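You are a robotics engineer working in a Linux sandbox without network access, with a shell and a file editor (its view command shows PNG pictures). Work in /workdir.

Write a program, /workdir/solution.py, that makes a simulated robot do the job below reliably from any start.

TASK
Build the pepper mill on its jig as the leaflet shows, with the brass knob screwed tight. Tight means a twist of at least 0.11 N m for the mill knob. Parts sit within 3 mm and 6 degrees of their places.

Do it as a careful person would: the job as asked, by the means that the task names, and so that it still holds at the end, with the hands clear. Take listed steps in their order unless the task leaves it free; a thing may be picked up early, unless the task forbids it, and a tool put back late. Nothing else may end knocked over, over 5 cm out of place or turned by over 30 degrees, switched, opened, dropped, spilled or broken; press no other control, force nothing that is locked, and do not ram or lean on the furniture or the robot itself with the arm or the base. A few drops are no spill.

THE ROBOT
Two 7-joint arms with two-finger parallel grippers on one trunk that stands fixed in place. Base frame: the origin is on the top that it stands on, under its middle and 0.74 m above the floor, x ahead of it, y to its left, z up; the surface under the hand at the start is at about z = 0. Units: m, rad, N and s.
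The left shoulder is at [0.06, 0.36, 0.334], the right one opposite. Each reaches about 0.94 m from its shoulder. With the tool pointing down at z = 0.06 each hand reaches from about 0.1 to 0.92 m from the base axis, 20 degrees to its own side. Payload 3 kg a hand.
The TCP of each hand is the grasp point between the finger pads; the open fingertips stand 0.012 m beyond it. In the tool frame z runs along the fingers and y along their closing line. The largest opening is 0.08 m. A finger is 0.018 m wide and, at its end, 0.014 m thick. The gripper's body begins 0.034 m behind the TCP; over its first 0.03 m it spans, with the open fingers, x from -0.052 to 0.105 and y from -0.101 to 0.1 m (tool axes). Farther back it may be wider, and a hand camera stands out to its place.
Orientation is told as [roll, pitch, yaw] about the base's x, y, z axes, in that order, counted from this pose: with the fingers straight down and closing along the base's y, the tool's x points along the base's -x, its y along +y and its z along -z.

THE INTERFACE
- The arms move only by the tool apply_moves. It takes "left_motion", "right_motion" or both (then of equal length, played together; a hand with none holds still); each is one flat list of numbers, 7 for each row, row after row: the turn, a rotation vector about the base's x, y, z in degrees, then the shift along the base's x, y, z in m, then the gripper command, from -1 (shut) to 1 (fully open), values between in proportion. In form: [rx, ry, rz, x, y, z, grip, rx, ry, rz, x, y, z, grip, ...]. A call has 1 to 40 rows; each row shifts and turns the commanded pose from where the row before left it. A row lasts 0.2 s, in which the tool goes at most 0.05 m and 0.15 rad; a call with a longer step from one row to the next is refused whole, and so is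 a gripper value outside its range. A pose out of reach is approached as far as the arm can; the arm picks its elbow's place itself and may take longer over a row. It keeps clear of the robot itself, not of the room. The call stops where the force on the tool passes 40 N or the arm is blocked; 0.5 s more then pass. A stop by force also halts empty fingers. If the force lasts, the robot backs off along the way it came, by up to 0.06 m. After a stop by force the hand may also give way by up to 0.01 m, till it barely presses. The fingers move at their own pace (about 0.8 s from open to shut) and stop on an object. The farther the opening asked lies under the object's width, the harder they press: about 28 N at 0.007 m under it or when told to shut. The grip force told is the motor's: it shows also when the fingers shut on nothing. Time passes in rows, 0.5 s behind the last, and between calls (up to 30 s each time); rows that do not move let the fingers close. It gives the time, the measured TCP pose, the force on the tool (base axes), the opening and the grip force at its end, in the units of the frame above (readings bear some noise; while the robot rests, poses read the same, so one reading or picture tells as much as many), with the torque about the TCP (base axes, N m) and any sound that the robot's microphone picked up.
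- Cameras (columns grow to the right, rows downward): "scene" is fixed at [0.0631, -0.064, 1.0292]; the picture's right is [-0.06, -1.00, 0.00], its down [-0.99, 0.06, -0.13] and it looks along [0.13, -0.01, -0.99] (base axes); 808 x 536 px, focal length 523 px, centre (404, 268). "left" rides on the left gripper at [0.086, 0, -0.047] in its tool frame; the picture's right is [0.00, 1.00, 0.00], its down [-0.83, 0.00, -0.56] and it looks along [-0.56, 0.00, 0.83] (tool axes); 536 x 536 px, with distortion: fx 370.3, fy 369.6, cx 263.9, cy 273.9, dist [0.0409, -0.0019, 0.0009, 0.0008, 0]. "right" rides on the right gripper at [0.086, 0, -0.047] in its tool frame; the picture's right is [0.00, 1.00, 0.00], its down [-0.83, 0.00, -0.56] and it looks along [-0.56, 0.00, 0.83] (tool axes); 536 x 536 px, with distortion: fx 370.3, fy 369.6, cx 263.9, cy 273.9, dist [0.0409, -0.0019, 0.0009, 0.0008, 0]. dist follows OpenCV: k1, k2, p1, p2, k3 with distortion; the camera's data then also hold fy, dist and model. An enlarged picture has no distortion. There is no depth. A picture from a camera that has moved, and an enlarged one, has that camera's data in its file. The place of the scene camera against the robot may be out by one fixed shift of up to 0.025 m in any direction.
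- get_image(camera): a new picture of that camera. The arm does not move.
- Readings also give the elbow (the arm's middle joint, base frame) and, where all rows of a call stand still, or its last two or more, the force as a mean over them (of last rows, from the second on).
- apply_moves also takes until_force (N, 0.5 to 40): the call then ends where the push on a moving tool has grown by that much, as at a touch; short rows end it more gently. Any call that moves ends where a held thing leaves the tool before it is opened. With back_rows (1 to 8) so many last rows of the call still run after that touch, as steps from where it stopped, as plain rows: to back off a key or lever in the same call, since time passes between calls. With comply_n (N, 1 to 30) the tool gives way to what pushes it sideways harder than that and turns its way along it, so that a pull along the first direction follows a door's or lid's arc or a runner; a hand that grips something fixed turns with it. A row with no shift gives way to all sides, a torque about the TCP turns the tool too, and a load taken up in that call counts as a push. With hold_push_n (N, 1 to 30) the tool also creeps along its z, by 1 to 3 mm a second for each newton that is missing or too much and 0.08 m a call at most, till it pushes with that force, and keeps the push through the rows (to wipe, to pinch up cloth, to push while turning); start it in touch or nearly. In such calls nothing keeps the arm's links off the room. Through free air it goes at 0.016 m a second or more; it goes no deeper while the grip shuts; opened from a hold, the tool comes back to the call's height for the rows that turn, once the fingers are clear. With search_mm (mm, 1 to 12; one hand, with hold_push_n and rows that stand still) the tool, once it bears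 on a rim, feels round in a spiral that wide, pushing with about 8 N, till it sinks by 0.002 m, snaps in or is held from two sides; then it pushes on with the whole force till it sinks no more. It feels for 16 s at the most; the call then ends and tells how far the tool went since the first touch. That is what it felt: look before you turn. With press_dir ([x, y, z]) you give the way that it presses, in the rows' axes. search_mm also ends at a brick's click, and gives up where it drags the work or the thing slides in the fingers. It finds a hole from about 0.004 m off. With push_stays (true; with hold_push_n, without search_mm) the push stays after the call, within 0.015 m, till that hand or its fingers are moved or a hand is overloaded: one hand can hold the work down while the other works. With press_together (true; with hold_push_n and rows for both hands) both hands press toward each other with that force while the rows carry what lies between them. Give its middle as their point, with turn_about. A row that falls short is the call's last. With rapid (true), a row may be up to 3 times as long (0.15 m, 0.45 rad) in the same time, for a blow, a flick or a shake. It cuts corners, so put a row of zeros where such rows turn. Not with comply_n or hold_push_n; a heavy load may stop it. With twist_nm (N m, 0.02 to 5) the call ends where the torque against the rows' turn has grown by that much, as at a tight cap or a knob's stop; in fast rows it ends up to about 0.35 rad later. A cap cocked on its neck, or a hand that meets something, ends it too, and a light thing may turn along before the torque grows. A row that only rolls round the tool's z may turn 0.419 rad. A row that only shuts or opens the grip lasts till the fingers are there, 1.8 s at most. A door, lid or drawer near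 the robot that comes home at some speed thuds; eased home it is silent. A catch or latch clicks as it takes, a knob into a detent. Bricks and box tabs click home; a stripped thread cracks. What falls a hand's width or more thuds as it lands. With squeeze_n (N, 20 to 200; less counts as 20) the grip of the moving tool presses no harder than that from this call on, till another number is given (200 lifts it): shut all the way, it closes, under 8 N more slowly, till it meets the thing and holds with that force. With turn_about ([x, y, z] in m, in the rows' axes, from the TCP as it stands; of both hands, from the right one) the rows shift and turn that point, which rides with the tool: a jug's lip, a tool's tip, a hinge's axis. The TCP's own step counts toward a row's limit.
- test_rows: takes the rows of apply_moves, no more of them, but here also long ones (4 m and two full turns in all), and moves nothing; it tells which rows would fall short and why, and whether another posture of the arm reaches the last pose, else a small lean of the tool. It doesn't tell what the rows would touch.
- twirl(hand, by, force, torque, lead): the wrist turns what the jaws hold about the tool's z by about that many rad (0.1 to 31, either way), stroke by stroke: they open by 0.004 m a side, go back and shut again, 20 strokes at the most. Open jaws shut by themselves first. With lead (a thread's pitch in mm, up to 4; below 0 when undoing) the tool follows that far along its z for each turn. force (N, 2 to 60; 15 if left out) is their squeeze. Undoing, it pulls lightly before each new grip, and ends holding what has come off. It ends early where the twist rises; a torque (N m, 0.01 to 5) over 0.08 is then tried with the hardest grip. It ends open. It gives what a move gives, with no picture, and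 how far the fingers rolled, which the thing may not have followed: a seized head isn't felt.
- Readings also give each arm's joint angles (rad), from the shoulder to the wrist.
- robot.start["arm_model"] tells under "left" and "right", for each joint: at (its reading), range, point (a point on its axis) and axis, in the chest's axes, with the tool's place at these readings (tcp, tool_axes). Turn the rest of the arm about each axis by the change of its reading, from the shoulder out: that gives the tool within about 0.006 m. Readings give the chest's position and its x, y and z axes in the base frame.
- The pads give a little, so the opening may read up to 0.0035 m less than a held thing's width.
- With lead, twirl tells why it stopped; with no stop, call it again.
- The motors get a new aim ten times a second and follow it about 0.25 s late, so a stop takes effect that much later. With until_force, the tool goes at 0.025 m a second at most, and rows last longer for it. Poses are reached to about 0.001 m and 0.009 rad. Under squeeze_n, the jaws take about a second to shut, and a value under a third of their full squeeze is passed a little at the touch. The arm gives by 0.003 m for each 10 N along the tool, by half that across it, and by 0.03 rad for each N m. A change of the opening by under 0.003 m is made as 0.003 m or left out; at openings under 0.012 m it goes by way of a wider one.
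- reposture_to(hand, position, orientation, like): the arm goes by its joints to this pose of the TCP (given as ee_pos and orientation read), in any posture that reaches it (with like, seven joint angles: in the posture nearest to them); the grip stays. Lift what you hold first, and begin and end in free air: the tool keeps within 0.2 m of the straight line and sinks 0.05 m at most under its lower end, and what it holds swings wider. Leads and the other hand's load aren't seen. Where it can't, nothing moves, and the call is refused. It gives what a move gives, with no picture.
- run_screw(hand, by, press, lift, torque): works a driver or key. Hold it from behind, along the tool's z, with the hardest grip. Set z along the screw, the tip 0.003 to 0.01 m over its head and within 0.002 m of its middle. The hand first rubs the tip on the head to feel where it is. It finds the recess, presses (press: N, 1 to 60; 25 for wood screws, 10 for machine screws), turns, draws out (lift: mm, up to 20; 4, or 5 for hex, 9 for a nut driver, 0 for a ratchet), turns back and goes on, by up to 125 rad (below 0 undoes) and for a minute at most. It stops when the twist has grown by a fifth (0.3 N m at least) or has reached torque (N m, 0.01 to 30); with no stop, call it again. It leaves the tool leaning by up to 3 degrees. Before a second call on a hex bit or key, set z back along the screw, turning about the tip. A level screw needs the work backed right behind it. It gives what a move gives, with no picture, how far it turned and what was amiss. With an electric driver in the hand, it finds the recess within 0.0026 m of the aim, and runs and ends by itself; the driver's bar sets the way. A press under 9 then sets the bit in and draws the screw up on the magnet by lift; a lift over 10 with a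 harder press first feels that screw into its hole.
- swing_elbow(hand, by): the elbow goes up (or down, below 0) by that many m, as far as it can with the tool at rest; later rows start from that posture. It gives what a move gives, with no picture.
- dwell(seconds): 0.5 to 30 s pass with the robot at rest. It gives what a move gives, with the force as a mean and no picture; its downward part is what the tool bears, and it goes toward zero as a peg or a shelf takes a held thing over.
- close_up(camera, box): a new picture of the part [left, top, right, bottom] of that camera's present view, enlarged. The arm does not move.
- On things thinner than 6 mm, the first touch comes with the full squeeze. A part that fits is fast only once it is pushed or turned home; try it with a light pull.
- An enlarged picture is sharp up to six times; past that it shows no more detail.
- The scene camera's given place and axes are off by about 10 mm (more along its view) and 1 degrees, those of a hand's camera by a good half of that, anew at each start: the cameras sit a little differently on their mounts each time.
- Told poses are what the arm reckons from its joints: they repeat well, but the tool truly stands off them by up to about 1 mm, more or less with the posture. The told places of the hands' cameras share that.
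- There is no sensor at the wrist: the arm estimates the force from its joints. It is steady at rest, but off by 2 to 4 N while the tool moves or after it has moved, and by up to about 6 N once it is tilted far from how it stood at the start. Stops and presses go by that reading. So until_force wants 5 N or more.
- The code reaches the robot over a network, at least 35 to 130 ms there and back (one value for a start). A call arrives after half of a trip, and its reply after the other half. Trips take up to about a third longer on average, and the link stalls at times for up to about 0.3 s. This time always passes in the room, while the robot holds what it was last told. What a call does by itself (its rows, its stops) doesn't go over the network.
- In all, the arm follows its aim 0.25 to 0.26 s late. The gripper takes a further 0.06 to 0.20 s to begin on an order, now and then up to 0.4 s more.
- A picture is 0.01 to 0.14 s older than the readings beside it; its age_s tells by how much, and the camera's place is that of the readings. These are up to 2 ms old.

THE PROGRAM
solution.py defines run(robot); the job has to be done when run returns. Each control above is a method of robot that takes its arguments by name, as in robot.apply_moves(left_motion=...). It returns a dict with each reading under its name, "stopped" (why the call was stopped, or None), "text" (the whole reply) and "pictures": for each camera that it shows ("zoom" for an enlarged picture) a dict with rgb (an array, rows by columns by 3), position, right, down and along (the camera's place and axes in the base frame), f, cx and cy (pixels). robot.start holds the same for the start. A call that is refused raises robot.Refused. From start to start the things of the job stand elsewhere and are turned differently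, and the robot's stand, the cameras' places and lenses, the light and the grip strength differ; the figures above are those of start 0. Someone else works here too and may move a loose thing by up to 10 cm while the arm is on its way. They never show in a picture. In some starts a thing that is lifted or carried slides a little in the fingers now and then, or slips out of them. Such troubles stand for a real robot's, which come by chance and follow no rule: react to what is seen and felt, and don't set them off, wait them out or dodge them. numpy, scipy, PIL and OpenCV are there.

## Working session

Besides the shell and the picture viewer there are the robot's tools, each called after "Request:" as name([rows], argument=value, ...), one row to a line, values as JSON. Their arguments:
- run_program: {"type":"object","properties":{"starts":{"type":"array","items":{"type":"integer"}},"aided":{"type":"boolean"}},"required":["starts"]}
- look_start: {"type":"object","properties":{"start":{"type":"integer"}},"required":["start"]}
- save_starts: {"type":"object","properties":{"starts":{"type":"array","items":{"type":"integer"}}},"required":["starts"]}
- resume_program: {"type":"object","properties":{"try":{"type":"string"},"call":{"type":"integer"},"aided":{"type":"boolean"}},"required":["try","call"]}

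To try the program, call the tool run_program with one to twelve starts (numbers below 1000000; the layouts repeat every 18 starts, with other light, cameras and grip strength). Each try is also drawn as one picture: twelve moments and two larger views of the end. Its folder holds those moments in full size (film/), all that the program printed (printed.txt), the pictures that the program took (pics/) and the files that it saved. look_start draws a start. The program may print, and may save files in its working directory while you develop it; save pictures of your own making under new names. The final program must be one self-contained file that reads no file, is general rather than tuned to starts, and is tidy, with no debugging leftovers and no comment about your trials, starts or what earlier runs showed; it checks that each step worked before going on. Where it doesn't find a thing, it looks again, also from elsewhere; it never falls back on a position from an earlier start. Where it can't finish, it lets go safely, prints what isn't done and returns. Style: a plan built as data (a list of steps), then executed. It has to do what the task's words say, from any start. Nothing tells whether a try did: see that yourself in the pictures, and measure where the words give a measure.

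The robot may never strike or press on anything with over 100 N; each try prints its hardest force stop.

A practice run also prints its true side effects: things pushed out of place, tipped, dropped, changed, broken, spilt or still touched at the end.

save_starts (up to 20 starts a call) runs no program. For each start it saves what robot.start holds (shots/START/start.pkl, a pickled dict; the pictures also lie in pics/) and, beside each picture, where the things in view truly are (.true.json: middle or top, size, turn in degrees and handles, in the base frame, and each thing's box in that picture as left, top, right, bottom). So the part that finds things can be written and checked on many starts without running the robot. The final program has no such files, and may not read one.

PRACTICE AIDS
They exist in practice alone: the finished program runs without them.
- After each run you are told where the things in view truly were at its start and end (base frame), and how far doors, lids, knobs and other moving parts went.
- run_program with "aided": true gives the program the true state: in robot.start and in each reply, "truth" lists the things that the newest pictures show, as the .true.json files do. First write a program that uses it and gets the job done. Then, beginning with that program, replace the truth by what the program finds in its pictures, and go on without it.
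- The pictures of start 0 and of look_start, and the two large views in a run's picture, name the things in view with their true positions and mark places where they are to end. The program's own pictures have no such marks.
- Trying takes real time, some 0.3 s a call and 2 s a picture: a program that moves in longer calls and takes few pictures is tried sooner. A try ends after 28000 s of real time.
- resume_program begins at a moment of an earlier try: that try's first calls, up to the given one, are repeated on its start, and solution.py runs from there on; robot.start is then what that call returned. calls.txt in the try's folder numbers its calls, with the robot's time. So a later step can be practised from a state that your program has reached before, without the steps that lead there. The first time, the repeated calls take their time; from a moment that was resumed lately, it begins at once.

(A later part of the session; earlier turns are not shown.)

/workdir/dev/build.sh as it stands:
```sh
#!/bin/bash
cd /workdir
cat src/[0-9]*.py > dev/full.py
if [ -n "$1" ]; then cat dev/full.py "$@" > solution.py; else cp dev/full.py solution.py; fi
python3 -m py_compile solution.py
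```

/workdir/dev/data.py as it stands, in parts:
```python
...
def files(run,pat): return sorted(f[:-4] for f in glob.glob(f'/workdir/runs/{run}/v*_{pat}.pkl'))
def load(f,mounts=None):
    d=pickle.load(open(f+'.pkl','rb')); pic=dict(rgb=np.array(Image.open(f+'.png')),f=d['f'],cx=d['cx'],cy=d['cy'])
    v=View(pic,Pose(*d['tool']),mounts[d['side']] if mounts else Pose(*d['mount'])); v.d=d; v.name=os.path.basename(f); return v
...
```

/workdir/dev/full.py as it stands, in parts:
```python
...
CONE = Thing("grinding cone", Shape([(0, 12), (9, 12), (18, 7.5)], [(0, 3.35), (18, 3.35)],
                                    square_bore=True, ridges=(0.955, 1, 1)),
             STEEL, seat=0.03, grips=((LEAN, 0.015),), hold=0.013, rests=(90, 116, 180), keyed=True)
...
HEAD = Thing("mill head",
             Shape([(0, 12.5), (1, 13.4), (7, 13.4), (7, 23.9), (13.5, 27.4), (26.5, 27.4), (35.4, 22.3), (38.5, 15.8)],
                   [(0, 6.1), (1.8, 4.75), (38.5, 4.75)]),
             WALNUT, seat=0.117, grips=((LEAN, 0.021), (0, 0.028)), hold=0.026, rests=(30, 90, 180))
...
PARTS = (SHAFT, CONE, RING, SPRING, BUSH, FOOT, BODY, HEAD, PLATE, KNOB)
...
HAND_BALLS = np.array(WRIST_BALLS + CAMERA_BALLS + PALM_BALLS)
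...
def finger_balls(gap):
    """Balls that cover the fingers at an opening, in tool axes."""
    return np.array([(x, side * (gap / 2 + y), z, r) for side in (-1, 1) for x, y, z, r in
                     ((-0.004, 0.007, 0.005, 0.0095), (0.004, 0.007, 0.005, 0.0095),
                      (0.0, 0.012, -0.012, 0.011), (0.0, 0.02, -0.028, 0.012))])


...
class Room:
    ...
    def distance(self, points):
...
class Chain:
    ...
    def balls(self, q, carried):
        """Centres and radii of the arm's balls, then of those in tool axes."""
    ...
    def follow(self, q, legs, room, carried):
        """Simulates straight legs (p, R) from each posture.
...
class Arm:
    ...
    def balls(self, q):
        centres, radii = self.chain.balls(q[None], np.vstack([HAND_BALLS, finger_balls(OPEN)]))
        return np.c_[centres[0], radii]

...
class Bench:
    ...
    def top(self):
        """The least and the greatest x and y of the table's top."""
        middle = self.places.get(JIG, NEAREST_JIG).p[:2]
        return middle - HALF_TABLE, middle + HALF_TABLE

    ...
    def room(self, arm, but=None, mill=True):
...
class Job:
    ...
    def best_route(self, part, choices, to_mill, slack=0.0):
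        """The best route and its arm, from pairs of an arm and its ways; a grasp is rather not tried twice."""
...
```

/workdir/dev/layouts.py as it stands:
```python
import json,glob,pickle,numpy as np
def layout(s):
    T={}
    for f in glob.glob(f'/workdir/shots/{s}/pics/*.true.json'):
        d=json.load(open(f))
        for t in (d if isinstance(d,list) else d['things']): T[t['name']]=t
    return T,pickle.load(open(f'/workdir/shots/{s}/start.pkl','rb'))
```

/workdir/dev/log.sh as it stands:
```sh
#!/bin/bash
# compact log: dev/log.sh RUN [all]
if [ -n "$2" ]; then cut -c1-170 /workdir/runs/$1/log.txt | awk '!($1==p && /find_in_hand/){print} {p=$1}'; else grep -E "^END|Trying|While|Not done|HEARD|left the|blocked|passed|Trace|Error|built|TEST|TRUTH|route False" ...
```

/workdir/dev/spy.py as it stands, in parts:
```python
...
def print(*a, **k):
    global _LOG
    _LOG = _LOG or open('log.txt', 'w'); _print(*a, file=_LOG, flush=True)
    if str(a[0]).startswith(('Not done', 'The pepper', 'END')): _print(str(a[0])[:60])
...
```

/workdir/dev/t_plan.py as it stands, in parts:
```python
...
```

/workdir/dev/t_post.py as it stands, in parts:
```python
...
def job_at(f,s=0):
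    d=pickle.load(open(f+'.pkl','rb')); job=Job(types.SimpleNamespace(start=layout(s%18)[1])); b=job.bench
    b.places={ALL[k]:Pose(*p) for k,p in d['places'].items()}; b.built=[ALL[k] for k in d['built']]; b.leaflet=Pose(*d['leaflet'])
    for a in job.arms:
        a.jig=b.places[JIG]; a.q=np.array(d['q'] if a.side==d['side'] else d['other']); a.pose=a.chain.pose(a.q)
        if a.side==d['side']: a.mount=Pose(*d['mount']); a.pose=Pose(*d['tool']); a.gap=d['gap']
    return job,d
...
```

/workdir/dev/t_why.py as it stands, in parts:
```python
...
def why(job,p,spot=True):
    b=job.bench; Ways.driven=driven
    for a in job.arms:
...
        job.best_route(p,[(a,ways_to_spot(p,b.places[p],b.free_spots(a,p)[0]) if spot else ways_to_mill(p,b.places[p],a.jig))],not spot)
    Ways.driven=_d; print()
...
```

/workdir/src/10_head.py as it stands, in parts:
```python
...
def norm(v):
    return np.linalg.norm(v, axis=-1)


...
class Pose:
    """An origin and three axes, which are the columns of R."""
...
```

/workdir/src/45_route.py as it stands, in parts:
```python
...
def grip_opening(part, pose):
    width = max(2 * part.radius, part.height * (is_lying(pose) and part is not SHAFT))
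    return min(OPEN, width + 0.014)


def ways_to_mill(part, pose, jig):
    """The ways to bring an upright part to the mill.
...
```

```bash
cd /workdir; dev/build.sh dev/spy.py; ls runs; cat dev/ed.py; cat dev/fits.py; cat dev/t_post.py
```

```text
002_start14
003_start14
004_start11
004_start5
005_start14
006_start14
007_start14
008_start10
009_start1
009_start11
009_start3
010_start1
010_start11
010_start3
011_start0
011_start2
012_start0
013_start0
014_start11
014_start20
014_start22
014_start24
014_start25
014_start26
014_start27
014_start30
014_start31
014_start33
014_start34
014_start35
015_start20
015_start24
015_start30
015_start31
015_start34
015_start35
016_start35
017_start35
018_start40
018_start41
018_start42
018_start43
def sub(f,*pairs):
    f='/workdir/'+f; s=open(f).read()
    for a,b in pairs:
        assert s.count(a)==1,(f,a,s.count(a)); s=s.replace(a,b)
    open(f,'w').write(s)
def between(f,a,b,new):
    f='/workdir/'+f; s=open(f).read(); i=s.index(a); j=s.index(b,i) if b else len(s)
    open(f,'w').write(s[:i]+new+s[j:])
from data import *
ALL={t.name:t for t in (*PARTS,JIG,HOLDER,ROD)}
def fits(f):
    out=[]
    try:
        with open(f+'.fit','rb') as h:
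            while True: out.append(pickle.load(h))
    except (EOFError,FileNotFoundError): return out
if __name__=='__main__':
    ims=[]
    for a in sys.argv[3:]:
        run,n=a.split(':'); f=glob.glob(f'/workdir/runs/{run}/v{int(n):04d}_*.pkl')[0][:-4]; v=load(f); F=fits(f)
        if not F: ims.append(v.rgb); continue
        name,p,R,s,*_=max(F,key=lambda x:x[3]); ims.append(draw(v,ALL[name].shape,Pose(p,R),label=f'{s:.2f}'))
    show(ims,int(sys.argv[1]),int(sys.argv[2]))
from t_plan import *
ALL={t.name:t for t in (*PARTS,JIG,HOLDER)}
def job_at(f,s=0):
    d=pickle.load(open(f+'.pkl','rb')); job=Job(types.SimpleNamespace(start=layout(s%18)[1])); b=job.bench
    b.places={ALL[k]:Pose(*p) for k,p in d['places'].items()}; b.built=[ALL[k] for k in d['built']]; b.leaflet=Pose(*d['leaflet'])
    for a in job.arms:
        a.jig=b.places[JIG]; a.q=np.array(d['q'] if a.side==d['side'] else d['other']); a.pose=a.chain.pose(a.q)
        if a.side==d['side']: a.mount=Pose(*d['mount']); a.pose=Pose(*d['tool']); a.gap=d['gap']
    return job,d
if __name__=='__main__':
  for s,p in((24,FOOT),(25,BODY)):
    f=[f for f in files(f'014_start{s}','check_surroundings') if p.name in pickle.load(open(f+'.pkl','rb'))['places'] and len(pickle.load(open(f+'.pkl','rb'))['built'])==PARTS.index(p)][0]
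    job,d=job_at(f,s); b=job.bench
    w,a=job.best_route(p,[(arm,ways_to_mill(p,b.places[p],arm.jig)) for arm in job.arms],True)
    print(tell(w,a),'\n top',w.top_q,'\n got',d['q'],'\n via',w.via_q,w.via,w.point)
    q=a.q[None]; R=tool_axes(w.yaw,w.lean)[None]
    for pt in(w.via,w.point+w.hover,w.point):
        q,l,st=a.chain.follow(q,[(pt[None],R)],b.room(a,p),finger_balls(grip_opening(p))); print('    ',q[0],l,st)
```

Request:
run_program(starts=[35,50,51,52], aided=false)

```text
start 35: the program ran to its end; ended at 658 s after 310 calls; force stops 0; side effects: none; picture: runs/019_start35/film.png
truly, at the start (base frame, m): mill shaft middle [0.37, 0.26, 0.086], turned -90.0 degrees; grinding cone middle [0.101, 0.247, 0.009], turned 59.0 degrees; grinding ring middle [0.265, -0.404, 0.009], turned -52.0 degrees; guide bush middle [0.43, -0.015, 0.005], turned 51.0 degrees; mill foot middle [0.273, -0.19, 0.03], turned -95.0 degrees; mill body middle [0.382, 0.129, 0.03], turned -67.0 degrees; mill head middle [0.154, -0.103, 0.019], turned 94.0 degrees; drive plate middle [0.299, 0.119, 0.004], turned -47.0 degrees; mill knob middle [0.27, -0.293, 0.01], turned 25.0 degrees; mill leaflet middle [0.579, -0.03, 0.133], turned -90.0 degrees
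truly, at the end (base frame, m): mill shaft middle [0.29, -0.03, 0.096], turned -91.0 degrees; grinding ring middle [0.265, -0.404, 0.009], turned -52.0 degrees; guide bush middle [0.43, -0.015, 0.005], turned 51.0 degrees; mill foot middle [0.273, -0.19, 0.03], turned -95.0 degrees; mill head middle [0.154, -0.103, 0.019], turned 94.0 degrees; mill knob middle [0.27, -0.293, 0.01], turned 25.0 degrees
Not done: fit the grinding cone; fit the grinding ring; fit 
END t=658 calls 310

start 50: the program ran to its end; ended at 1052 s after 505 calls; force stops 0; side effects: none; picture: runs/019_start50/film.png
truly, at the start (base frame, m): mill shaft middle [0.42, 0.36, 0.086], turned -90.0 degrees; grinding cone middle [0.179, 0.12, 0.009], turned 159.0 degrees; grinding ring middle [0.362, -0.064, 0.009], turned -131.0 degrees; guide bush middle [0.289, -0.107, 0.005], turned -1.0 degrees; mill foot middle [0.223, 0.034, 0.03], turned -148.0 degrees; mill body middle [0.286, 0.293, 0.03], turned -75.0 degrees; mill head middle [0.183, -0.328, 0.019], turned 150.0 degrees; drive plate middle [0.264, 0.403, 0.004], turned -45.0 degrees; mill knob middle [0.123, -0.114, 0.01], turned -8.0 degrees; mill leaflet middle [0.596, -0.049, 0.133], turned -83.0 degrees
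truly, at the end (base frame, m): mill shaft middle [0.34, 0.07, 0.096], turned 178.0 degrees; mill foot middle [0.341, 0.07, 0.042], turned -146.0 degrees; mill body middle [0.341, 0.07, 0.094], turned -75.0 degrees; mill head middle [0.34, 0.07, 0.136], turned 149.0 degrees; drive plate middle [0.34, 0.07, 0.16], turned -2.0 degrees; mill knob middle [0.34, 0.07, 0.175], turned -31.0 degrees
The pepper mill is built, and its knob is tight.
END t=1052 calls 505

start 51: the program ran to its end; ended at 877 s after 417 calls; force stops 0; side effects: none; picture: runs/019_start51/film.png
truly, at the start (base frame, m): mill shaft middle [0.42, 0.31, 0.086], turned -90.0 degrees; grinding cone middle [0.296, 0.282, 0.009], turned -168.0 degrees; grinding ring middle [0.436, -0.302, 0.009], turned -142.0 degrees; spring middle [0.357, 0.261, 0.007], turned 80.0 degrees; guide bush middle [0.168, -0.05, 0.005], turned 86.0 degrees; mill foot middle [0.449, -0.078, 0.03], turned 91.0 degrees; mill body middle [0.227, 0.148, 0.03], turned 129.0 degrees; mill head middle [0.291, -0.288, 0.019], turned -19.0 degrees; drive plate middle [0.453, 0.158, 0.004], turned 134.0 degrees; mill knob middle [0.367, -0.127, 0.01], turned -166.0 degrees; mill leaflet middle [0.625, 0.062, 0.133], turned -91.0 degrees
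truly, at the end (base frame, m): mill foot middle [0.34, 0.02, 0.042], turned 90.0 degrees; mill body middle [0.339, 0.019, 0.094], turned 128.0 degrees; mill head middle [0.339, 0.02, 0.136], turned -20.0 degrees; drive plate middle [0.34, 0.019, 0.16], turned 90.0 degrees; mill knob middle [0.34, 0.019, 0.175], turned -161.0 degrees
The pepper mill is built, and its knob is tight.
END t=877 calls 417

start 52: the program ran to its end; ended at 926 s after 448 calls; force stops 0; side effects: none; picture: runs/019_start52/film.png
truly, at the start (base frame, m): mill shaft middle [0.42, 0.21, 0.086], turned -90.0 degrees; grinding cone middle [0.16, -0.009, 0.009], turned -143.0 degrees; grinding ring middle [0.249, -0.237, 0.009], turned -89.0 degrees; spring middle [0.25, -0.069, 0.007], turned 132.0 degrees; guide bush middle [0.252, 0.045, 0.005], turned -82.0 degrees; mill foot middle [0.184, -0.098, 0.03], turned 67.0 degrees; mill body middle [0.334, 0.082, 0.03], turned 131.0 degrees; mill head middle [0.083, -0.141, 0.019], turned -87.0 degrees; drive plate middle [0.547, 0.226, 0.004], turned -169.0 degrees; mill knob middle [0.431, -0.375, 0.01], turned 142.0 degrees; mill leaflet middle [0.545, -0.061, 0.133], turned -78.0 degrees
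truly, at the end (base frame, m): mill shaft middle [0.34, -0.08, 0.096], turned -2.0 degrees; mill foot middle [0.34, -0.08, 0.042], turned 67.0 degrees; mill body middle [0.34, -0.08, 0.094], turned 132.0 degrees; mill head middle [0.34, -0.08, 0.136], turned -87.0 degrees; drive plate middle [0.341, -0.08, 0.16], turned -179.0 degrees; mill knob middle [0.341, -0.08, 0.175], turned 141.0 degrees
The pepper mill is built, and its knob is tight.
END t=926 calls 448
```

```bash
cd /workdir; dev/log.sh 019_start35 all | tail -120
```

```text
  v0173_scan blob [ 0.147 -0.113] 79 -> mill head 1.66  0s
  v0174_scan blob [0.298 0.115] 33 -> drive plate 1.50  5s
  v0175_scan blob [ 0.431 -0.02 ] 33 -> guide bush 1.61  4s
  v0176_scan blob [0.1   0.246] 28 -> grinding cone 1.46  4s
  v0177_scan blob [0.128 0.146] 20 -> spring 1.48  0s
  v0178_scan blob [ 0.156 -0.085] 54c -> None 0s
  v0179_scan blob [0.391 0.153] 45c -> None 0s
  v0180_scan blob [0.674 0.231] 12c -> None 0s
  v0181_scan blob [ 0.273 -0.188] 64 -> mill foot 1.52  0s
  v0182_scan blob [ 0.264 -0.405] 46 -> grinding ring 1.83  0s
  v0183_scan blob [ 0.27  -0.294] 25 -> mill knob 1.58  0s
  route True left cost 34.88 at [0.101 0.246 0.015] lean 42->42 yaw -30->0 end [ 0.29  -0.03   0.086]
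   [187] TEST left hand would fall short: row 3, 4 (row 3: the arm would meet the robot's body; short by 0.039 m and 0.0 rad; another posture of the arm reaches the last 
  route True left cost 35.60 at [0.101 0.246 0.015] lean 42->42 yaw -75->-45 end [ 0.29  -0.03   0.086]
   [189] TEST left hand would fall short: row 3 (row 3: the arm would meet the robot's body; short by 0.033 m and 0.0 rad; another posture of the arm reaches the last pos
  route True left cost 38.88 at [0.101 0.246 0.015] lean 42->42 yaw -30->0 end [ 0.29  -0.03   0.086]
   [191] TEST left hand would fall short: row 3, 4 (row 3: the arm would meet the robot's body; short by 0.041 m and 0.0 rad; another posture of the arm reaches the last 
  route True left cost 39.60 at [0.101 0.246 0.015] lean 42->42 yaw -75->-45 end [ 0.29  -0.03   0.086]
   [193] TEST left hand would fall short: row 3 (row 3: the arm would meet the robot's body; short by 0.031 m and 0.0 rad; another posture of the arm reaches the last pos
  route True left cost 42.88 at [0.101 0.246 0.015] lean 42->42 yaw -30->0 end [ 0.29  -0.03   0.086]
   [195] TEST left hand would fall short: row 3, 4 (row 3: the arm would meet the robot's body; short by 0.041 m and 0.0 rad; another posture of the arm reaches the last 
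  route True left cost 43.60 at [0.101 0.246 0.015] lean 42->42 yaw -75->-45 end [ 0.29  -0.03   0.086]
   [197] TEST left hand would fall short: row 3 (row 3: the arm would meet the robot's body; short by 0.033 m and 0.0 rad; another posture of the arm reaches the last pos
  route True left cost 46.88 at [0.101 0.246 0.015] lean 42->42 yaw -30->0 end [ 0.29  -0.03   0.086]
   [199] TEST left hand would fall short: row 3, 4 (row 3: the arm would meet the robot's body; short by 0.041 m and 0.0 rad; another posture of the arm reaches the last 
  route True left cost 47.60 at [0.101 0.246 0.015] lean 42->42 yaw -75->-45 end [ 0.29  -0.03   0.086]
   [201] TEST left hand would fall short: row 3 (row 3: the arm would meet the robot's body; short by 0.033 m and 0.0 rad; another posture of the arm reaches the last pos
Trying to fit the grinding cone: the grinding cone can't be brought to a handy place.
  survey t=401
  v0208_scan blob [0.387 0.12 ] 77 -> mill body 1.69  0s
  v0209_scan blob [ 0.148 -0.113] 75 -> mill head 1.67  0s
  v0210_scan blob [0.298 0.115] 32 -> drive plate 1.51  1s
  v0211_scan blob [ 0.43 -0.02] 33 -> guide bush 1.61  4s
  v0212_scan blob [0.1   0.247] 27 -> grinding cone 1.45  4s
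  v0213_scan blob [0.128 0.146] 18 -> spring 1.47  0s
  v0214_scan blob [0.54 0.43] 11 -> None 0s
  v0215_scan blob [ 0.155 -0.085] 54c -> None 0s
  v0216_scan blob [0.391 0.153] 45c -> None 0s
  v0217_scan blob [ 0.273 -0.189] 64 -> mill foot 1.51  0s
  v0218_scan blob [ 0.265 -0.406] 46 -> grinding ring 1.83  0s
  v0219_scan blob [ 0.27  -0.295] 25 -> mill knob 1.59  0s
  route True left cost 50.89 at [0.101 0.246 0.015] lean 42->42 yaw -30->0 end [ 0.29  -0.03   0.086]
   [223] TEST left hand would fall short: row 3, 4 (row 3: the arm would meet the robot's body; short by 0.041 m and 0.0 rad; another posture of the arm reaches the last 
  route True left cost 51.60 at [0.101 0.246 0.015] lean 42->42 yaw -75->-45 end [ 0.29  -0.03   0.086]
   [225] TEST left hand would fall short: row 3 (row 3: the arm would meet the robot's body; short by 0.033 m and 0.0 rad; another posture of the arm reaches the last pos
  route True left cost 54.89 at [0.101 0.246 0.015] lean 42->42 yaw -30->0 end [ 0.29  -0.03   0.086]
   [227] TEST left hand would fall short: row 3, 4 (row 3: the arm would meet the robot's body; short by 0.039 m and 0.0 rad; another posture of the arm reaches the last 
  route True left cost 55.60 at [0.101 0.246 0.015] lean 42->42 yaw -75->-45 end [ 0.29  -0.03   0.086]
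   [229] TEST left hand would fall short: row 3 (row 3: the arm would meet the robot's body; short by 0.033 m and 0.0 rad; another posture of the arm reaches the last pos
  route True left cost 58.89 at [0.101 0.246 0.015] lean 42->42 yaw -30->0 end [ 0.29  -0.03   0.086]
   [231] TEST left hand would fall short: row 3, 4 (row 3: the arm would meet the robot's body; short by 0.039 m and 0.0 rad; another posture of the arm reaches the last 
  route True left cost 59.60 at [0.101 0.246 0.015] lean 42->42 yaw -75->-45 end [ 0.29  -0.03   0.086]
   [233] TEST left hand would fall short: row 3 (row 3: the arm would meet the robot's body; short by 0.033 m and 0.0 rad; another posture of the arm reaches the last pos
  route True left cost 62.89 at [0.101 0.246 0.015] lean 42->42 yaw -30->0 end [ 0.29  -0.03   0.086]
   [235] TEST left hand would fall short: row 3, 4 (row 3: the arm would meet the robot's body; short by 0.039 m and 0.0 rad; another posture of the arm reaches the last 
  route True left cost 63.60 at [0.101 0.246 0.015] lean 42->42 yaw -75->-45 end [ 0.29  -0.03   0.086]
   [237] TEST left hand would fall short: row 3 (row 3: the arm would meet the robot's body; short by 0.034 m and 0.0 rad; another posture of the arm reaches the last pos
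Trying to fit the grinding cone: the grinding cone can't be brought to a handy place.
  survey t=483
  v0244_scan blob [0.387 0.121] 79 -> mill body 1.71  0s
  v0245_scan blob [ 0.147 -0.11 ] 70 -> mill head 1.21  6s
  v0246_scan blob [0.299 0.115] 33 -> drive plate 1.51  1s
  v0247_scan blob [ 0.43 -0.02] 33 -> guide bush 1.61  4s
  v0248_scan blob [0.099 0.246] 28 -> grinding cone 1.46  4s
  v0249_scan blob [0.127 0.146] 18 -> spring 1.50  0s
  v0250_scan blob [0.539 0.43 ] 11 -> None 0s
  v0251_scan blob [0.393 0.154] 41c -> None 0s
  v0252_scan blob [ 0.155 -0.084] 52c -> None 1s
  v0253_scan blob [0.674 0.231] 12c -> None 0s
  v0254_scan blob [ 0.272 -0.187] 65 -> mill foot 1.55  0s
  v0255_scan blob [ 0.265 -0.404] 46 -> grinding ring 1.83  0s
  v0256_scan blob [ 0.27  -0.294] 27 -> mill knob 1.59  0s
  route True left cost 66.91 at [0.101 0.246 0.015] lean 42->42 yaw -30->0 end [ 0.29  -0.03   0.086]
   [260] TEST left hand would fall short: row 3, 4 (row 3: the arm would meet the robot's body; short by 0.041 m and 0.0 rad; another posture of the arm reaches the last 
  route True left cost 67.64 at [0.101 0.246 0.015] lean 42->42 yaw -75->-45 end [ 0.29  -0.03   0.086]
   [262] TEST left hand would fall short: row 3 (row 3: the arm would meet the robot's body; short by 0.033 m and 0.0 rad; another posture of the arm reaches the last pos
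  route True left cost 70.91 at [0.101 0.246 0.015] lean 42->42 yaw -30->0 end [ 0.29  -0.03   0.086]
   [264] TEST left hand would fall short: row 3, 4 (row 3: the arm would meet the robot's body; short by 0.039 m and 0.0 rad; another posture of the arm reaches the last 
  route True left cost 71.64 at [0.101 0.246 0.015] lean 42->42 yaw -75->-45 end [ 0.29  -0.03   0.086]
   [266] TEST left hand would fall short: row 3 (row 3: the arm would meet the robot's body; short by 0.033 m and 0.0 rad; another posture of the arm reaches the last pos
  route True left cost 74.91 at [0.101 0.246 0.015] lean 42->42 yaw -30->0 end [ 0.29  -0.03   0.086]
   [268] TEST left hand would fall short: row 3, 4 (row 3: the arm would meet the robot's body; short by 0.039 m and 0.0 rad; another posture of the arm reaches the last 
  route True left cost 75.64 at [0.101 0.246 0.015] lean 42->42 yaw -75->-45 end [ 0.29  -0.03   0.086]
   [270] TEST left hand would fall short: row 3 (row 3: the arm would meet the robot's body; short by 0.033 m and 0.0 rad; another posture of the arm reaches the last pos
  route True left cost 78.91 at [0.101 0.246 0.015] lean 42->42 yaw -30->0 end [ 0.29  -0.03   0.086]
   [272] TEST left hand would fall short: row 3, 4 (row 3: the arm would meet the robot's body; short by 0.041 m and 0.0 rad; another posture of the arm reaches the last 
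  route True left cost 79.64 at [0.101 0.246 0.015] lean 42->42 yaw -75->-45 end [ 0.29  -0.03   0.086]
   [274] TEST left hand would fall short: row 3 (row 3: the arm would meet the robot's body; short by 0.033 m and 0.0 rad; another posture of the arm reaches the last pos
Trying to fit the grinding cone: the grinding cone can't be brought to a handy place.
  survey t=571
  v0281_scan blob [0.387 0.121] 78 -> mill body 1.70  0s
  v0282_scan blob [ 0.147 -0.113] 76 -> mill head 1.68  0s
  v0283_scan blob [0.298 0.116] 34 -> drive plate 1.50  1s
  v0284_scan blob [ 0.43 -0.02] 33 -> guide bush 1.61  4s
  v0285_scan blob [0.1   0.247] 28 -> grinding cone 1.47  4s
  v0286_scan blob [0.128 0.146] 19 -> spring 1.48  0s
  v0287_scan blob [ 0.154 -0.085] 53c -> None 1s
  v0288_scan blob [0.389 0.153] 46c -> None 0s
  v0289_scan blob [ 0.273 -0.188] 63 -> mill foot 1.53  0s
  v0290_scan blob [ 0.264 -0.406] 46 -> grinding ring 1.84  0s
  v0291_scan blob [ 0.27  -0.294] 27 -> mill knob 1.59  0s
  route True left cost 82.90 at [0.102 0.246 0.015] lean 42->42 yaw -30->1 end [ 0.29  -0.03   0.086]
   [295] TEST left hand would fall short: row 3, 4 (row 3: the arm would meet the robot's body; short by 0.038 m and 0.0 rad; another posture of the arm reaches the last 
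  route True left cost 83.63 at [0.102 0.246 0.015] lean 42->42 yaw -75->-44 end [ 0.29  -0.03   0.086]
   [297] TEST left hand would fall short: row 3 (row 3: the arm would meet the robot's body; short by 0.033 m and 0.0 rad; another posture of the arm reaches the last pos
  route True left cost 86.90 at [0.102 0.246 0.015] lean 42->42 yaw -30->1 end [ 0.29  -0.03   0.086]
   [299] TEST left hand would fall short: row 3, 4 (row 3: the arm would meet the robot's body; short by 0.039 m and 0.0 rad; another posture of the arm reaches the last 
  route True left cost 87.63 at [0.102 0.246 0.015] lean 42->42 yaw -75->-44 end [ 0.29  -0.03   0.086]
   [301] TEST left hand would fall short: row 3 (row 3: the arm would meet the robot's body; short by 0.033 m and 0.0 rad; another posture of the arm reaches the last pos
  route True left cost 90.90 at [0.102 0.246 0.015] lean 42->42 yaw -30->1 end [ 0.29  -0.03   0.086]
   [303] TEST left hand would fall short: row 3, 4 (row 3: the arm would meet the robot's body; short by 0.039 m and 0.0 rad; another posture of the arm reaches the last 
  route True left cost 91.63 at [0.102 0.246 0.015] lean 42->42 yaw -75->-44 end [ 0.29  -0.03   0.086]
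   [305] TEST left hand would fall short: row 3 (row 3: the arm would meet the robot's body; short by 0.031 m and 0.0 rad; another posture of the arm reaches the last pos
  route True left cost 94.90 at [0.102 0.246 0.015] lean 42->42 yaw -30->1 end [ 0.29  -0.03   0.086]
   [307] TEST left hand would fall short: row 3, 4 (row 3: the arm would meet the robot's body; short by 0.038 m and 0.0 rad; another posture of the arm reaches the last 
  route True left cost 95.63 at [0.102 0.246 0.015] lean 42->42 yaw -75->-44 end [ 0.29  -0.03   0.086]
   [309] TEST left hand would fall short: row 3 (row 3: the arm would meet the robot's body; short by 0.033 m and 0.0 rad; another posture of the arm reaches the last pos
Trying to fit the grinding cone: the grinding cone can't be brought to a handy place.
Not done: fit the grinding cone; fit the grinding ring; fit the spring; fit the guide bush; fit the mill foot; fit the mill body; fit the mill head; fit the drive plate; 
END t=658 calls 310
```

```bash
cd /workdir; for s in 50 51 52; do echo "--- $s"; dev/log.sh 019_start$s; done; cat runs/019_start50/printed.txt | tail -20
```

```text
--- 50
   [304] TEST right hand would fall short: row 3 (row 3: the arm would meet the robot's body; short by 0.02 m and 0.0 rad; another posture of the arm reaches the last pose)
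   [308] TEST right hand would fall short: row 3 (row 3: the arm would meet the robot's body; short by 0.027 m and 0.0 rad; another posture of the arm reaches the last pose)
   [312] TEST right hand would fall short: row 3 (row 3: the arm would meet the robot's body; short by 0.034 m and 0.0 rad; another posture of the arm reaches the last pose)
  route False left cost 2.91 at [ 0.184 -0.327  0.021] lean -27->-27 yaw -165->-165 end [0.4   0.5   0.021]
   [388] STOP stopped in row 4 (left hand): the held thing left the tool [0.9, -2.6, -2.1] [0.2634, 0.4027, 0.0804]
Trying to fit the drive plate: the drive plate slipped out of the fingers.
  route False left cost 0.58 at [ 0.122 -0.117  0.015] lean 33->33 yaw 15->15 end [0.4   0.5   0.015]
The pepper mill is built, and its knob is tight.
END t=1052 calls 505
--- 51
The pepper mill is built, and its knob is tight.
END t=877 calls 417
--- 52
  route False left cost 2.39 at [ 0.25  -0.068  0.015] lean 0->0 yaw -15->-165 end [0.42  0.44  0.013]
The pepper mill is built, and its knob is tight.
END t=926 calls 448
The pepper mill is built, and its knob is tight.
END t=1052 calls 505
```

```bash
cd /workdir/dev; cat t_plan.py; cat data.py; cat t_why.py; grep -n -B1 -A1 "TEST" ../runs/019_start50/log.txt | cut -c1-200; grep -h "TEST" ../runs/018*/log.txt | cut -c1-200
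```

```text
import sys,time,types
from data import *
from layouts import layout
def job_of(s):
    T,st=layout(s); job=Job(types.SimpleNamespace(start=st)); b=job.bench
    L=T['mill leaflet']; R=about_z(np.radians(L['yaw']+90)); b.leaflet=Pose(np.array([*L['centre'][:2],0])-R[:,0]*.0965,R)
    sh=np.array(T['mill shaft']['centre']); b.places[JIG]=jig=Pose(np.array([sh[0]-.08,sh[1]-.29,0])); b.places[HOLDER]=Pose(at_height(sh,0))
    for a in job.arms: a.jig=jig
    for p in PARTS:
        if p.name in T: b.places[p]=Pose(np.array([*T[p.name]['centre'][:2],0.006*(p is SHAFT)]),about_z(np.radians(T[p.name]['yaw'])))
    return job
def tell(w,a): return a and f'{a.side} cost {w.cost:.2f} lean {np.degrees(np.arcsin(w.grip.R[2,0])):.0f}->{np.degrees(np.arcsin(w.end.R[2,0])):.0f} yaw {np.degrees(wrap(w.yaw)):.0f} end {w.end.p}'
if __name__=='__main__':
  rng=np.random.default_rng(int(sys.argv[2]))
  for s in map(int,sys.argv[2:]):
    job=job_of(s); b=job.bench
    for p in PARTS:
        if p in b.places:
            t0=time.time(); pose=b.places[p]
            if float(sys.argv[1]) and p is not SHAFT:
                for _ in range(20):
                    a=rng.uniform(0,7); new=pose.shifted(float(sys.argv[1])*np.array([np.cos(a),np.sin(a),0]))
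                    if b.room(job.arms[0],p).distance(new.p+.005*UP)>p.radius+.015 and abs(new.p[1])<.57: pose=b.places[p]=new; break
            w,a=job.best_route(p,[(arm,ways_to_mill(p,pose,arm.jig)) for arm in job.arms],True)
            if not a:
                w,a=job.best_route(p,[(arm,ways_to_spot(p,pose,x)) for arm in job.arms for x in b.free_spots(arm,p)],False); (not a or w.cost>1.8) and print(s,p.name,pose.p,'SHIFT',tell(w,a),f'{time.time()-t0:.0f}s',flush=True)
                if a:
                    pose=b.places[p]=Pose(at_height(w.end,0)); w,a=job.best_route(p,[(arm,ways_to_mill(p,pose,arm.jig)) for arm in job.arms],True)
                    if not a or w.cost>.5: print('      then',tell(w,a))
            elif w.cost>2.5: print(s,p.name,pose.p,tell(w,a),f'{time.time()-t0:.0f}s',flush=True)
            del b.places[p]
        b.built.append(p)
import glob,pickle,os,sys,time
sys.path.insert(0,'/workdir/dev')
from full import *
from PIL import Image
np.set_printoptions(precision=3,suppress=True,linewidth=200)
def files(run,pat): return sorted(f[:-4] for f in glob.glob(f'/workdir/runs/{run}/v*_{pat}.pkl'))
def load(f,mounts=None):
    d=pickle.load(open(f+'.pkl','rb')); pic=dict(rgb=np.array(Image.open(f+'.png')),f=d['f'],cx=d['cx'],cy=d['cy'])
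    v=View(pic,Pose(*d['tool']),mounts[d['side']] if mounts else Pose(*d['mount'])); v.d=d; v.name=os.path.basename(f); return v
def draw(v,shape,pose,hiders=(),label='',im=None):
    im=v.rgb.copy() if im is None else im
    snug=max(1.5,.00035*v.scale(pose.p)); m=Match.of(v,shape,pose,hiders,snug)
    for p,w,e in zip(v.project(pose.out(m.points)),m.weights,m.misses(pose)):
        cv2.circle(im,tuple(int(x*16) for x in p),22,(0,255,0) if w*np.exp(-(e/snug)**2)>.3 else (255,0,0),-1,cv2.LINE_AA,4)
    cv2.putText(im,v.name[:24]+' '+label,(4,20),0,.6,(255,255,0),1,cv2.LINE_AA); return im
def show(ims,cols,size=380,out='/tmp/m.png'):
    ims=[cv2.resize(i,(size,size),interpolation=cv2.INTER_AREA) for i in ims]; ims+=[ims[0]*0]*(-len(ims)%cols)
    Image.fromarray(np.vstack([np.hstack(ims[i:i+cols]) for i in range(0,len(ims),cols)])).save(out)
def tpose(t): return Pose(np.array([*t['centre'][:2],t['foot_top_z'][0]]),about_z(np.radians(t['yaw'])))
BY={p.name.replace(' ','-'):p for p in PARTS}
def mounts(run): return {k:Pose(*v) for k,v in pickle.load(open(f'/workdir/runs/{run}/cal.pk','rb')).items()}
def first_truth(run):
    T={}
    for f in files(run,'*'):
        for k,t in pickle.load(open(f+'.pkl','rb'))['truth'].items(): T.setdefault(k,t)
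    return T
from t_plan import *
import full
_d=Ways.driven
def driven(self,chain,legs,room,carried,keep=40):
    q,l,s=chain.follow(self.q,legs,room,carried); l=np.minimum(l,self.least); print(f'   {len(self)}:{(l>LEAST_ROOM).sum()} max {l.max():.4f} lost {(l==-1).sum()}',end=';')
    return _d(self,chain,legs,room,carried,keep)
def why(job,p,spot=True):
    b=job.bench; Ways.driven=driven
    for a in job.arms:
        print('\n',a.side,end=' '); job.tried.clear()
        job.best_route(p,[(a,ways_to_spot(p,b.places[p],b.free_spots(a,p)[0]) if spot else ways_to_mill(p,b.places[p],a.jig))],not spot)
    Ways.driven=_d; print()
if __name__=='__main__':
    job=job_of(int(sys.argv[1])); b=job.bench; p=PARTS[int(sys.argv[2])]
    for x in PARTS[:PARTS.index(p)]: b.places.pop(x,None); b.built.append(x)
    print({k.name:v.p[:2].round(3).tolist() for k,v in b.places.items()},b.leaflet.p,np.degrees(b.leaflet.yaw)); why(job,p,False); why(job,p)
136-  route True right cost 2.07 at [ 0.184 -0.327  0.021] lean 42->42 yaw 15->-15 end [0.341 0.071 0.138]
137:   [304] TEST right hand would fall short: row 3 (row 3: the arm would meet the robot's body; short by 0.02 m and 0.0 rad; another posture of the arm reaches the last pose)
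138-  route True right cost 2.72 at [ 0.184 -0.327  0.021] lean 42->42 yaw -30->-30 end [0.341 0.071 0.138]
139:   [308] TEST right hand would fall short: row 3 (row 3: the arm would meet the robot's body; short by 0.027 m and 0.0 rad; another posture of the arm reaches the last pose)
140-  route True right cost 2.74 at [ 0.184 -0.327  0.021] lean 42->42 yaw 60->60 end [0.341 0.071 0.138]
141:   [312] TEST right hand would fall short: row 3 (row 3: the arm would meet the robot's body; short by 0.034 m and 0.0 rad; another posture of the arm reaches the last pose)
142-  route False left cost 2.91 at [ 0.184 -0.327  0.021] lean -27->-27 yaw -165->-165 end [0.4   0.5   0.021]
   [529] TEST right hand would fall short: row 6, 7, 8 (row 6: joint 2, 7 at its end (1 is at the shoulder); short by 0.092 m and 1.99 rad; another posture of the arm reaches the last pose)
   [530] TEST right hand would fall short: row 6, 7, 8 (row 6: joint 2, 7 at its end (1 is at the shoulder); short by 0.092 m and 1.99 rad; another posture of the arm reaches the last pose)
```

View /workdir/runs/019_start35/film.png

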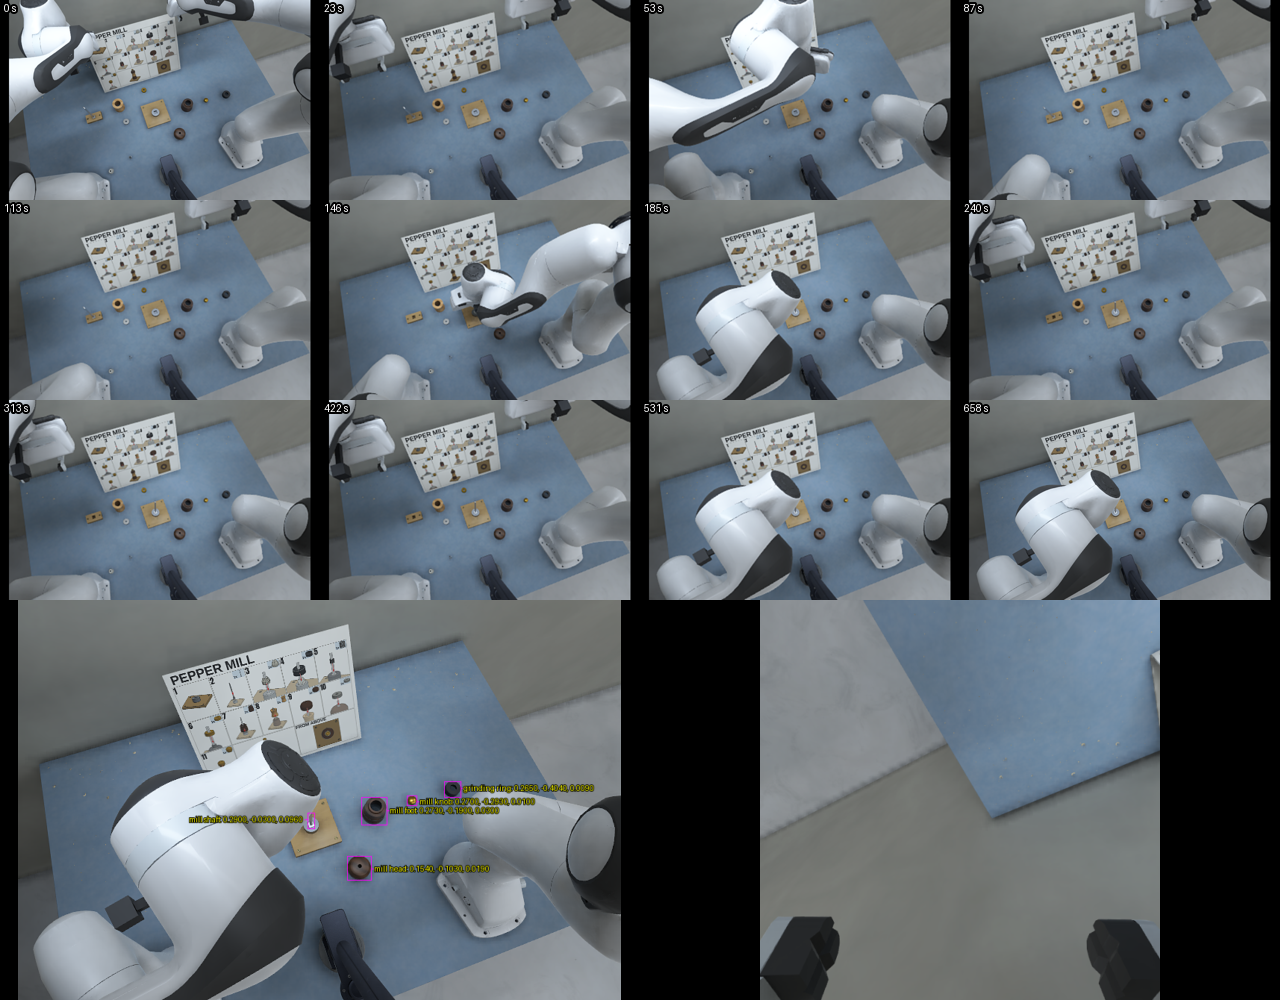

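```bash
cd /workdir/dev; export OMP_NUM_THREADS=1; cat > t_guard.py <<'E'
from t_post import *
from t_why import why
for run,s,p in (('019_start35',35,CONE),('019_start50',50,HEAD)):
    F=[f for f in files(run,'check_surroundings') if len(pickle.load(open(f+'.pkl','rb'))['built'])==PARTS.index(p)]
    job,d=job_at(F[0],s); b=job.bench
    why(job,p,False); why(job,p,True)
    job.tried.clear()
    for k in range(3):
        w,a=job.best_route(p,[(arm,ways_to_mill(p,b.places[p],arm.jig)) for arm in job.arms],True)
        print(tell(w,a)); job.tried[p,a].append((w.yaw,4))
        q=w.top[None]
        for P in (w.via,w.hover,Pose((w.hover.p+w.grip.p)/2,w.grip.R),w.grip):
            q,l,st=a.chain.follow(q,[(P.p[None],P.R[None])],b.room(a,p),finger_balls(grip_opening(p,b.places[p])))
            c,r=a.chain.balls(q,np.vstack([HAND_BALLS,finger_balls(.04)])); c=c[0]
            D=norm(c[14:,None]-c[None,:7])-r[14:,None]-r[:7]; i,j=np.unravel_index(D.argmin(),D.shape)
            print('   ',P.p,q[0],'least',l.round(3),'self',D.min().round(3),i+14,j,'room',(b.room(a,p).distance(c[7:])-r[7:]).min().round(3))
E
python3 t_guard.py
```

```text
 left    83:8 max 0.0119 lost 0;   16:8 max 0.0119 lost 8;   24:21 max 0.0119 lost 1;   21:21 max 0.0119 lost 0;   21:16 max 0.0119 lost 5;   60:32 max 0.0119 lost 3;   16:11 max 0.0119 lost 3;
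 right    107:0 max -0.0081 lost 0;

 left    460:8 max 0.0145 lost 0;   16:7 max 0.0145 lost 8;   21:18 max 0.0145 lost 2;   18:18 max 0.0145 lost 0;   18:13 max 0.0145 lost 3;   156:78 max 0.0145 lost 52;   24:20 max 0.0145 lost 3;
 right    850:0 max -0.0041 lost 0;
left cost 2.91 lean 42->42 yaw -30 end [ 0.29  -0.03   0.086]
    [0.139 0.225 0.206] [ 1.018 -0.585 -0.242  2.974  0.093  1.439  0.294] least [0.043] self 0.049 26 4 room 0.134
    [0.139 0.225 0.063] [ 1.136  0.036 -0.27   2.985  0.313  0.851  0.042] least [0.032] self 0.047 26 2 room 0.055
    [0.12  0.235 0.039] [ 1.163  0.138 -0.219  3.013  0.455  0.741 -0.044] least [0.025] self 0.03 26 2 room 0.035
    [0.101 0.246 0.015] [ 1.167  0.26  -0.126  3.019  0.645  0.637 -0.161] least [0.012] self 0.017 26 0 room 0.016
left cost 3.64 lean 42->42 yaw -75 end [ 0.29  -0.03   0.086]
    [0.113 0.204 0.206] [ 1.219 -0.501  0.06   2.917 -0.004  1.457 -0.047] least [0.017] self 0.055 26 3 room 0.028
    [0.113 0.204 0.063] [ 1.2    0.061  0.064  2.94  -0.042  0.874 -0.003] least [0.02] self 0.051 26 2 room 0.033
    [0.107 0.225 0.039] [ 1.197  0.147  0.056  2.981 -0.065  0.747  0.011] least [0.025] self 0.03 26 2 room 0.03
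    [0.101 0.246 0.015] [ 1.198  0.256  0.038  3.01  -0.099  0.61   0.033] least [0.005] self 0.011 26 0 room 0.005
left cost 6.91 lean 42->42 yaw -30 end [ 0.29  -0.03   0.086]
    [0.139 0.225 0.206] [ 1.018 -0.585 -0.242  2.974  0.093  1.439  0.294] least [0.043] self 0.049 26 4 room 0.134
    [0.139 0.225 0.063] [ 1.136  0.036 -0.27   2.985  0.313  0.851  0.042] least [0.032] self 0.047 26 2 room 0.055
    [0.12  0.235 0.039] [ 1.163  0.138 -0.219  3.013  0.455  0.741 -0.044] least [0.025] self 0.03 26 2 room 0.035
    [0.101 0.246 0.015] [ 1.167  0.26  -0.126  3.019  0.645  0.637 -0.161] least [0.012] self 0.017 26 0 room 0.016

 left    182:0 max -0.0024 lost 0;
 right    194:16 max 0.0176 lost 0;   32:19 max 0.0176 lost 13;   57:46 max 0.0176 lost 0;   40:40 max 0.0176 lost 0;   32:30 max 0.0176 lost 2;   288:194 max 0.0176 lost 42;   24:12 max 0.0149 lost 0;

 left    768:1 max 0.0041 lost 0;   2:1 max 0.0041 lost 0;   3:2 max 0.0041 lost 0;   2:2 max 0.0041 lost 0;   2:2 max 0.0034 lost 0;   24:13 max 0.0034 lost 7;   9:9 max 0.0034 lost 0;
 right    503:26 max 0.0205 lost 0;   48:28 max 0.0205 lost 16;   84:63 max 0.0205 lost 4;   40:40 max 0.0205 lost 0;   32:32 max 0.0205 lost 0;   288:181 max 0.0205 lost 91;   24:16 max 0.0200 lost 2;
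right cost 2.08 lean 42->42 yaw 15 end [0.341 0.071 0.138]
    [ 0.468 -0.252  0.211] [ 1.391  0.634 -1.247  2.046  0.404  1.67  -0.413] least [0.043] self 0.25 26 5 room 0.051
    [ 0.226 -0.316  0.069] [ 1.841  0.477 -1.339  2.887  0.599  1.056 -0.466] least [0.048] self 0.059 26 2 room 0.07
    [ 0.205 -0.321  0.045] [ 1.713  0.49  -1.148  2.923  0.697  0.964 -0.511] least [0.032] self 0.037 26 2 room 0.062
    [ 0.184 -0.327  0.021] [ 1.585  0.539 -0.941  2.94   0.838  0.888 -0.586] least [0.014] self 0.019 26 2 room 0.04
right cost 2.72 lean 42->42 yaw -30 end [0.341 0.071 0.138]
    [ 0.222 -0.349  0.211] [ 0.026 -0.596 -0.253  2.963  0.118  1.449  0.334] least [0.048] self 0.053 26 4 room 0.153
    [ 0.222 -0.349  0.069] [ 0.15   0.01  -0.287  2.983  0.337  0.874  0.07 ] least [0.038] self 0.054 67 0 room 0.059
    [ 0.203 -0.338  0.045] [ 0.183  0.108 -0.24   3.011  0.481  0.767 -0.017] least [0.024] self 0.036 67 0 room 0.039
    [ 0.184 -0.327  0.021] [ 0.199  0.229 -0.152  3.018  0.676  0.67  -0.136] least [0.013] self 0.024 49 0 room 0.021
right cost 2.74 lean 42->42 yaw 60 end [0.341 0.071 0.138]
    [ 0.206 -0.289  0.211] [ 0.494 -0.598  0.253  2.964 -0.119  1.449 -0.336] least [0.047] self 0.053 26 5 room 0.132
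    [ 0.206 -0.289  0.069] [ 0.369  0.009  0.289  2.984 -0.34   0.873 -0.07 ] least [0.038] self 0.052 15 4 room 0.059
    [ 0.195 -0.308  0.045] [ 0.336  0.108  0.241  3.012 -0.485  0.767  0.017] least [0.024] self 0.034 15 4 room 0.039
    [ 0.184 -0.327  0.021] [ 0.32   0.229  0.153  3.018 -0.681  0.67   0.137] least [0.013] self 0.021 16 3 room 0.021
```

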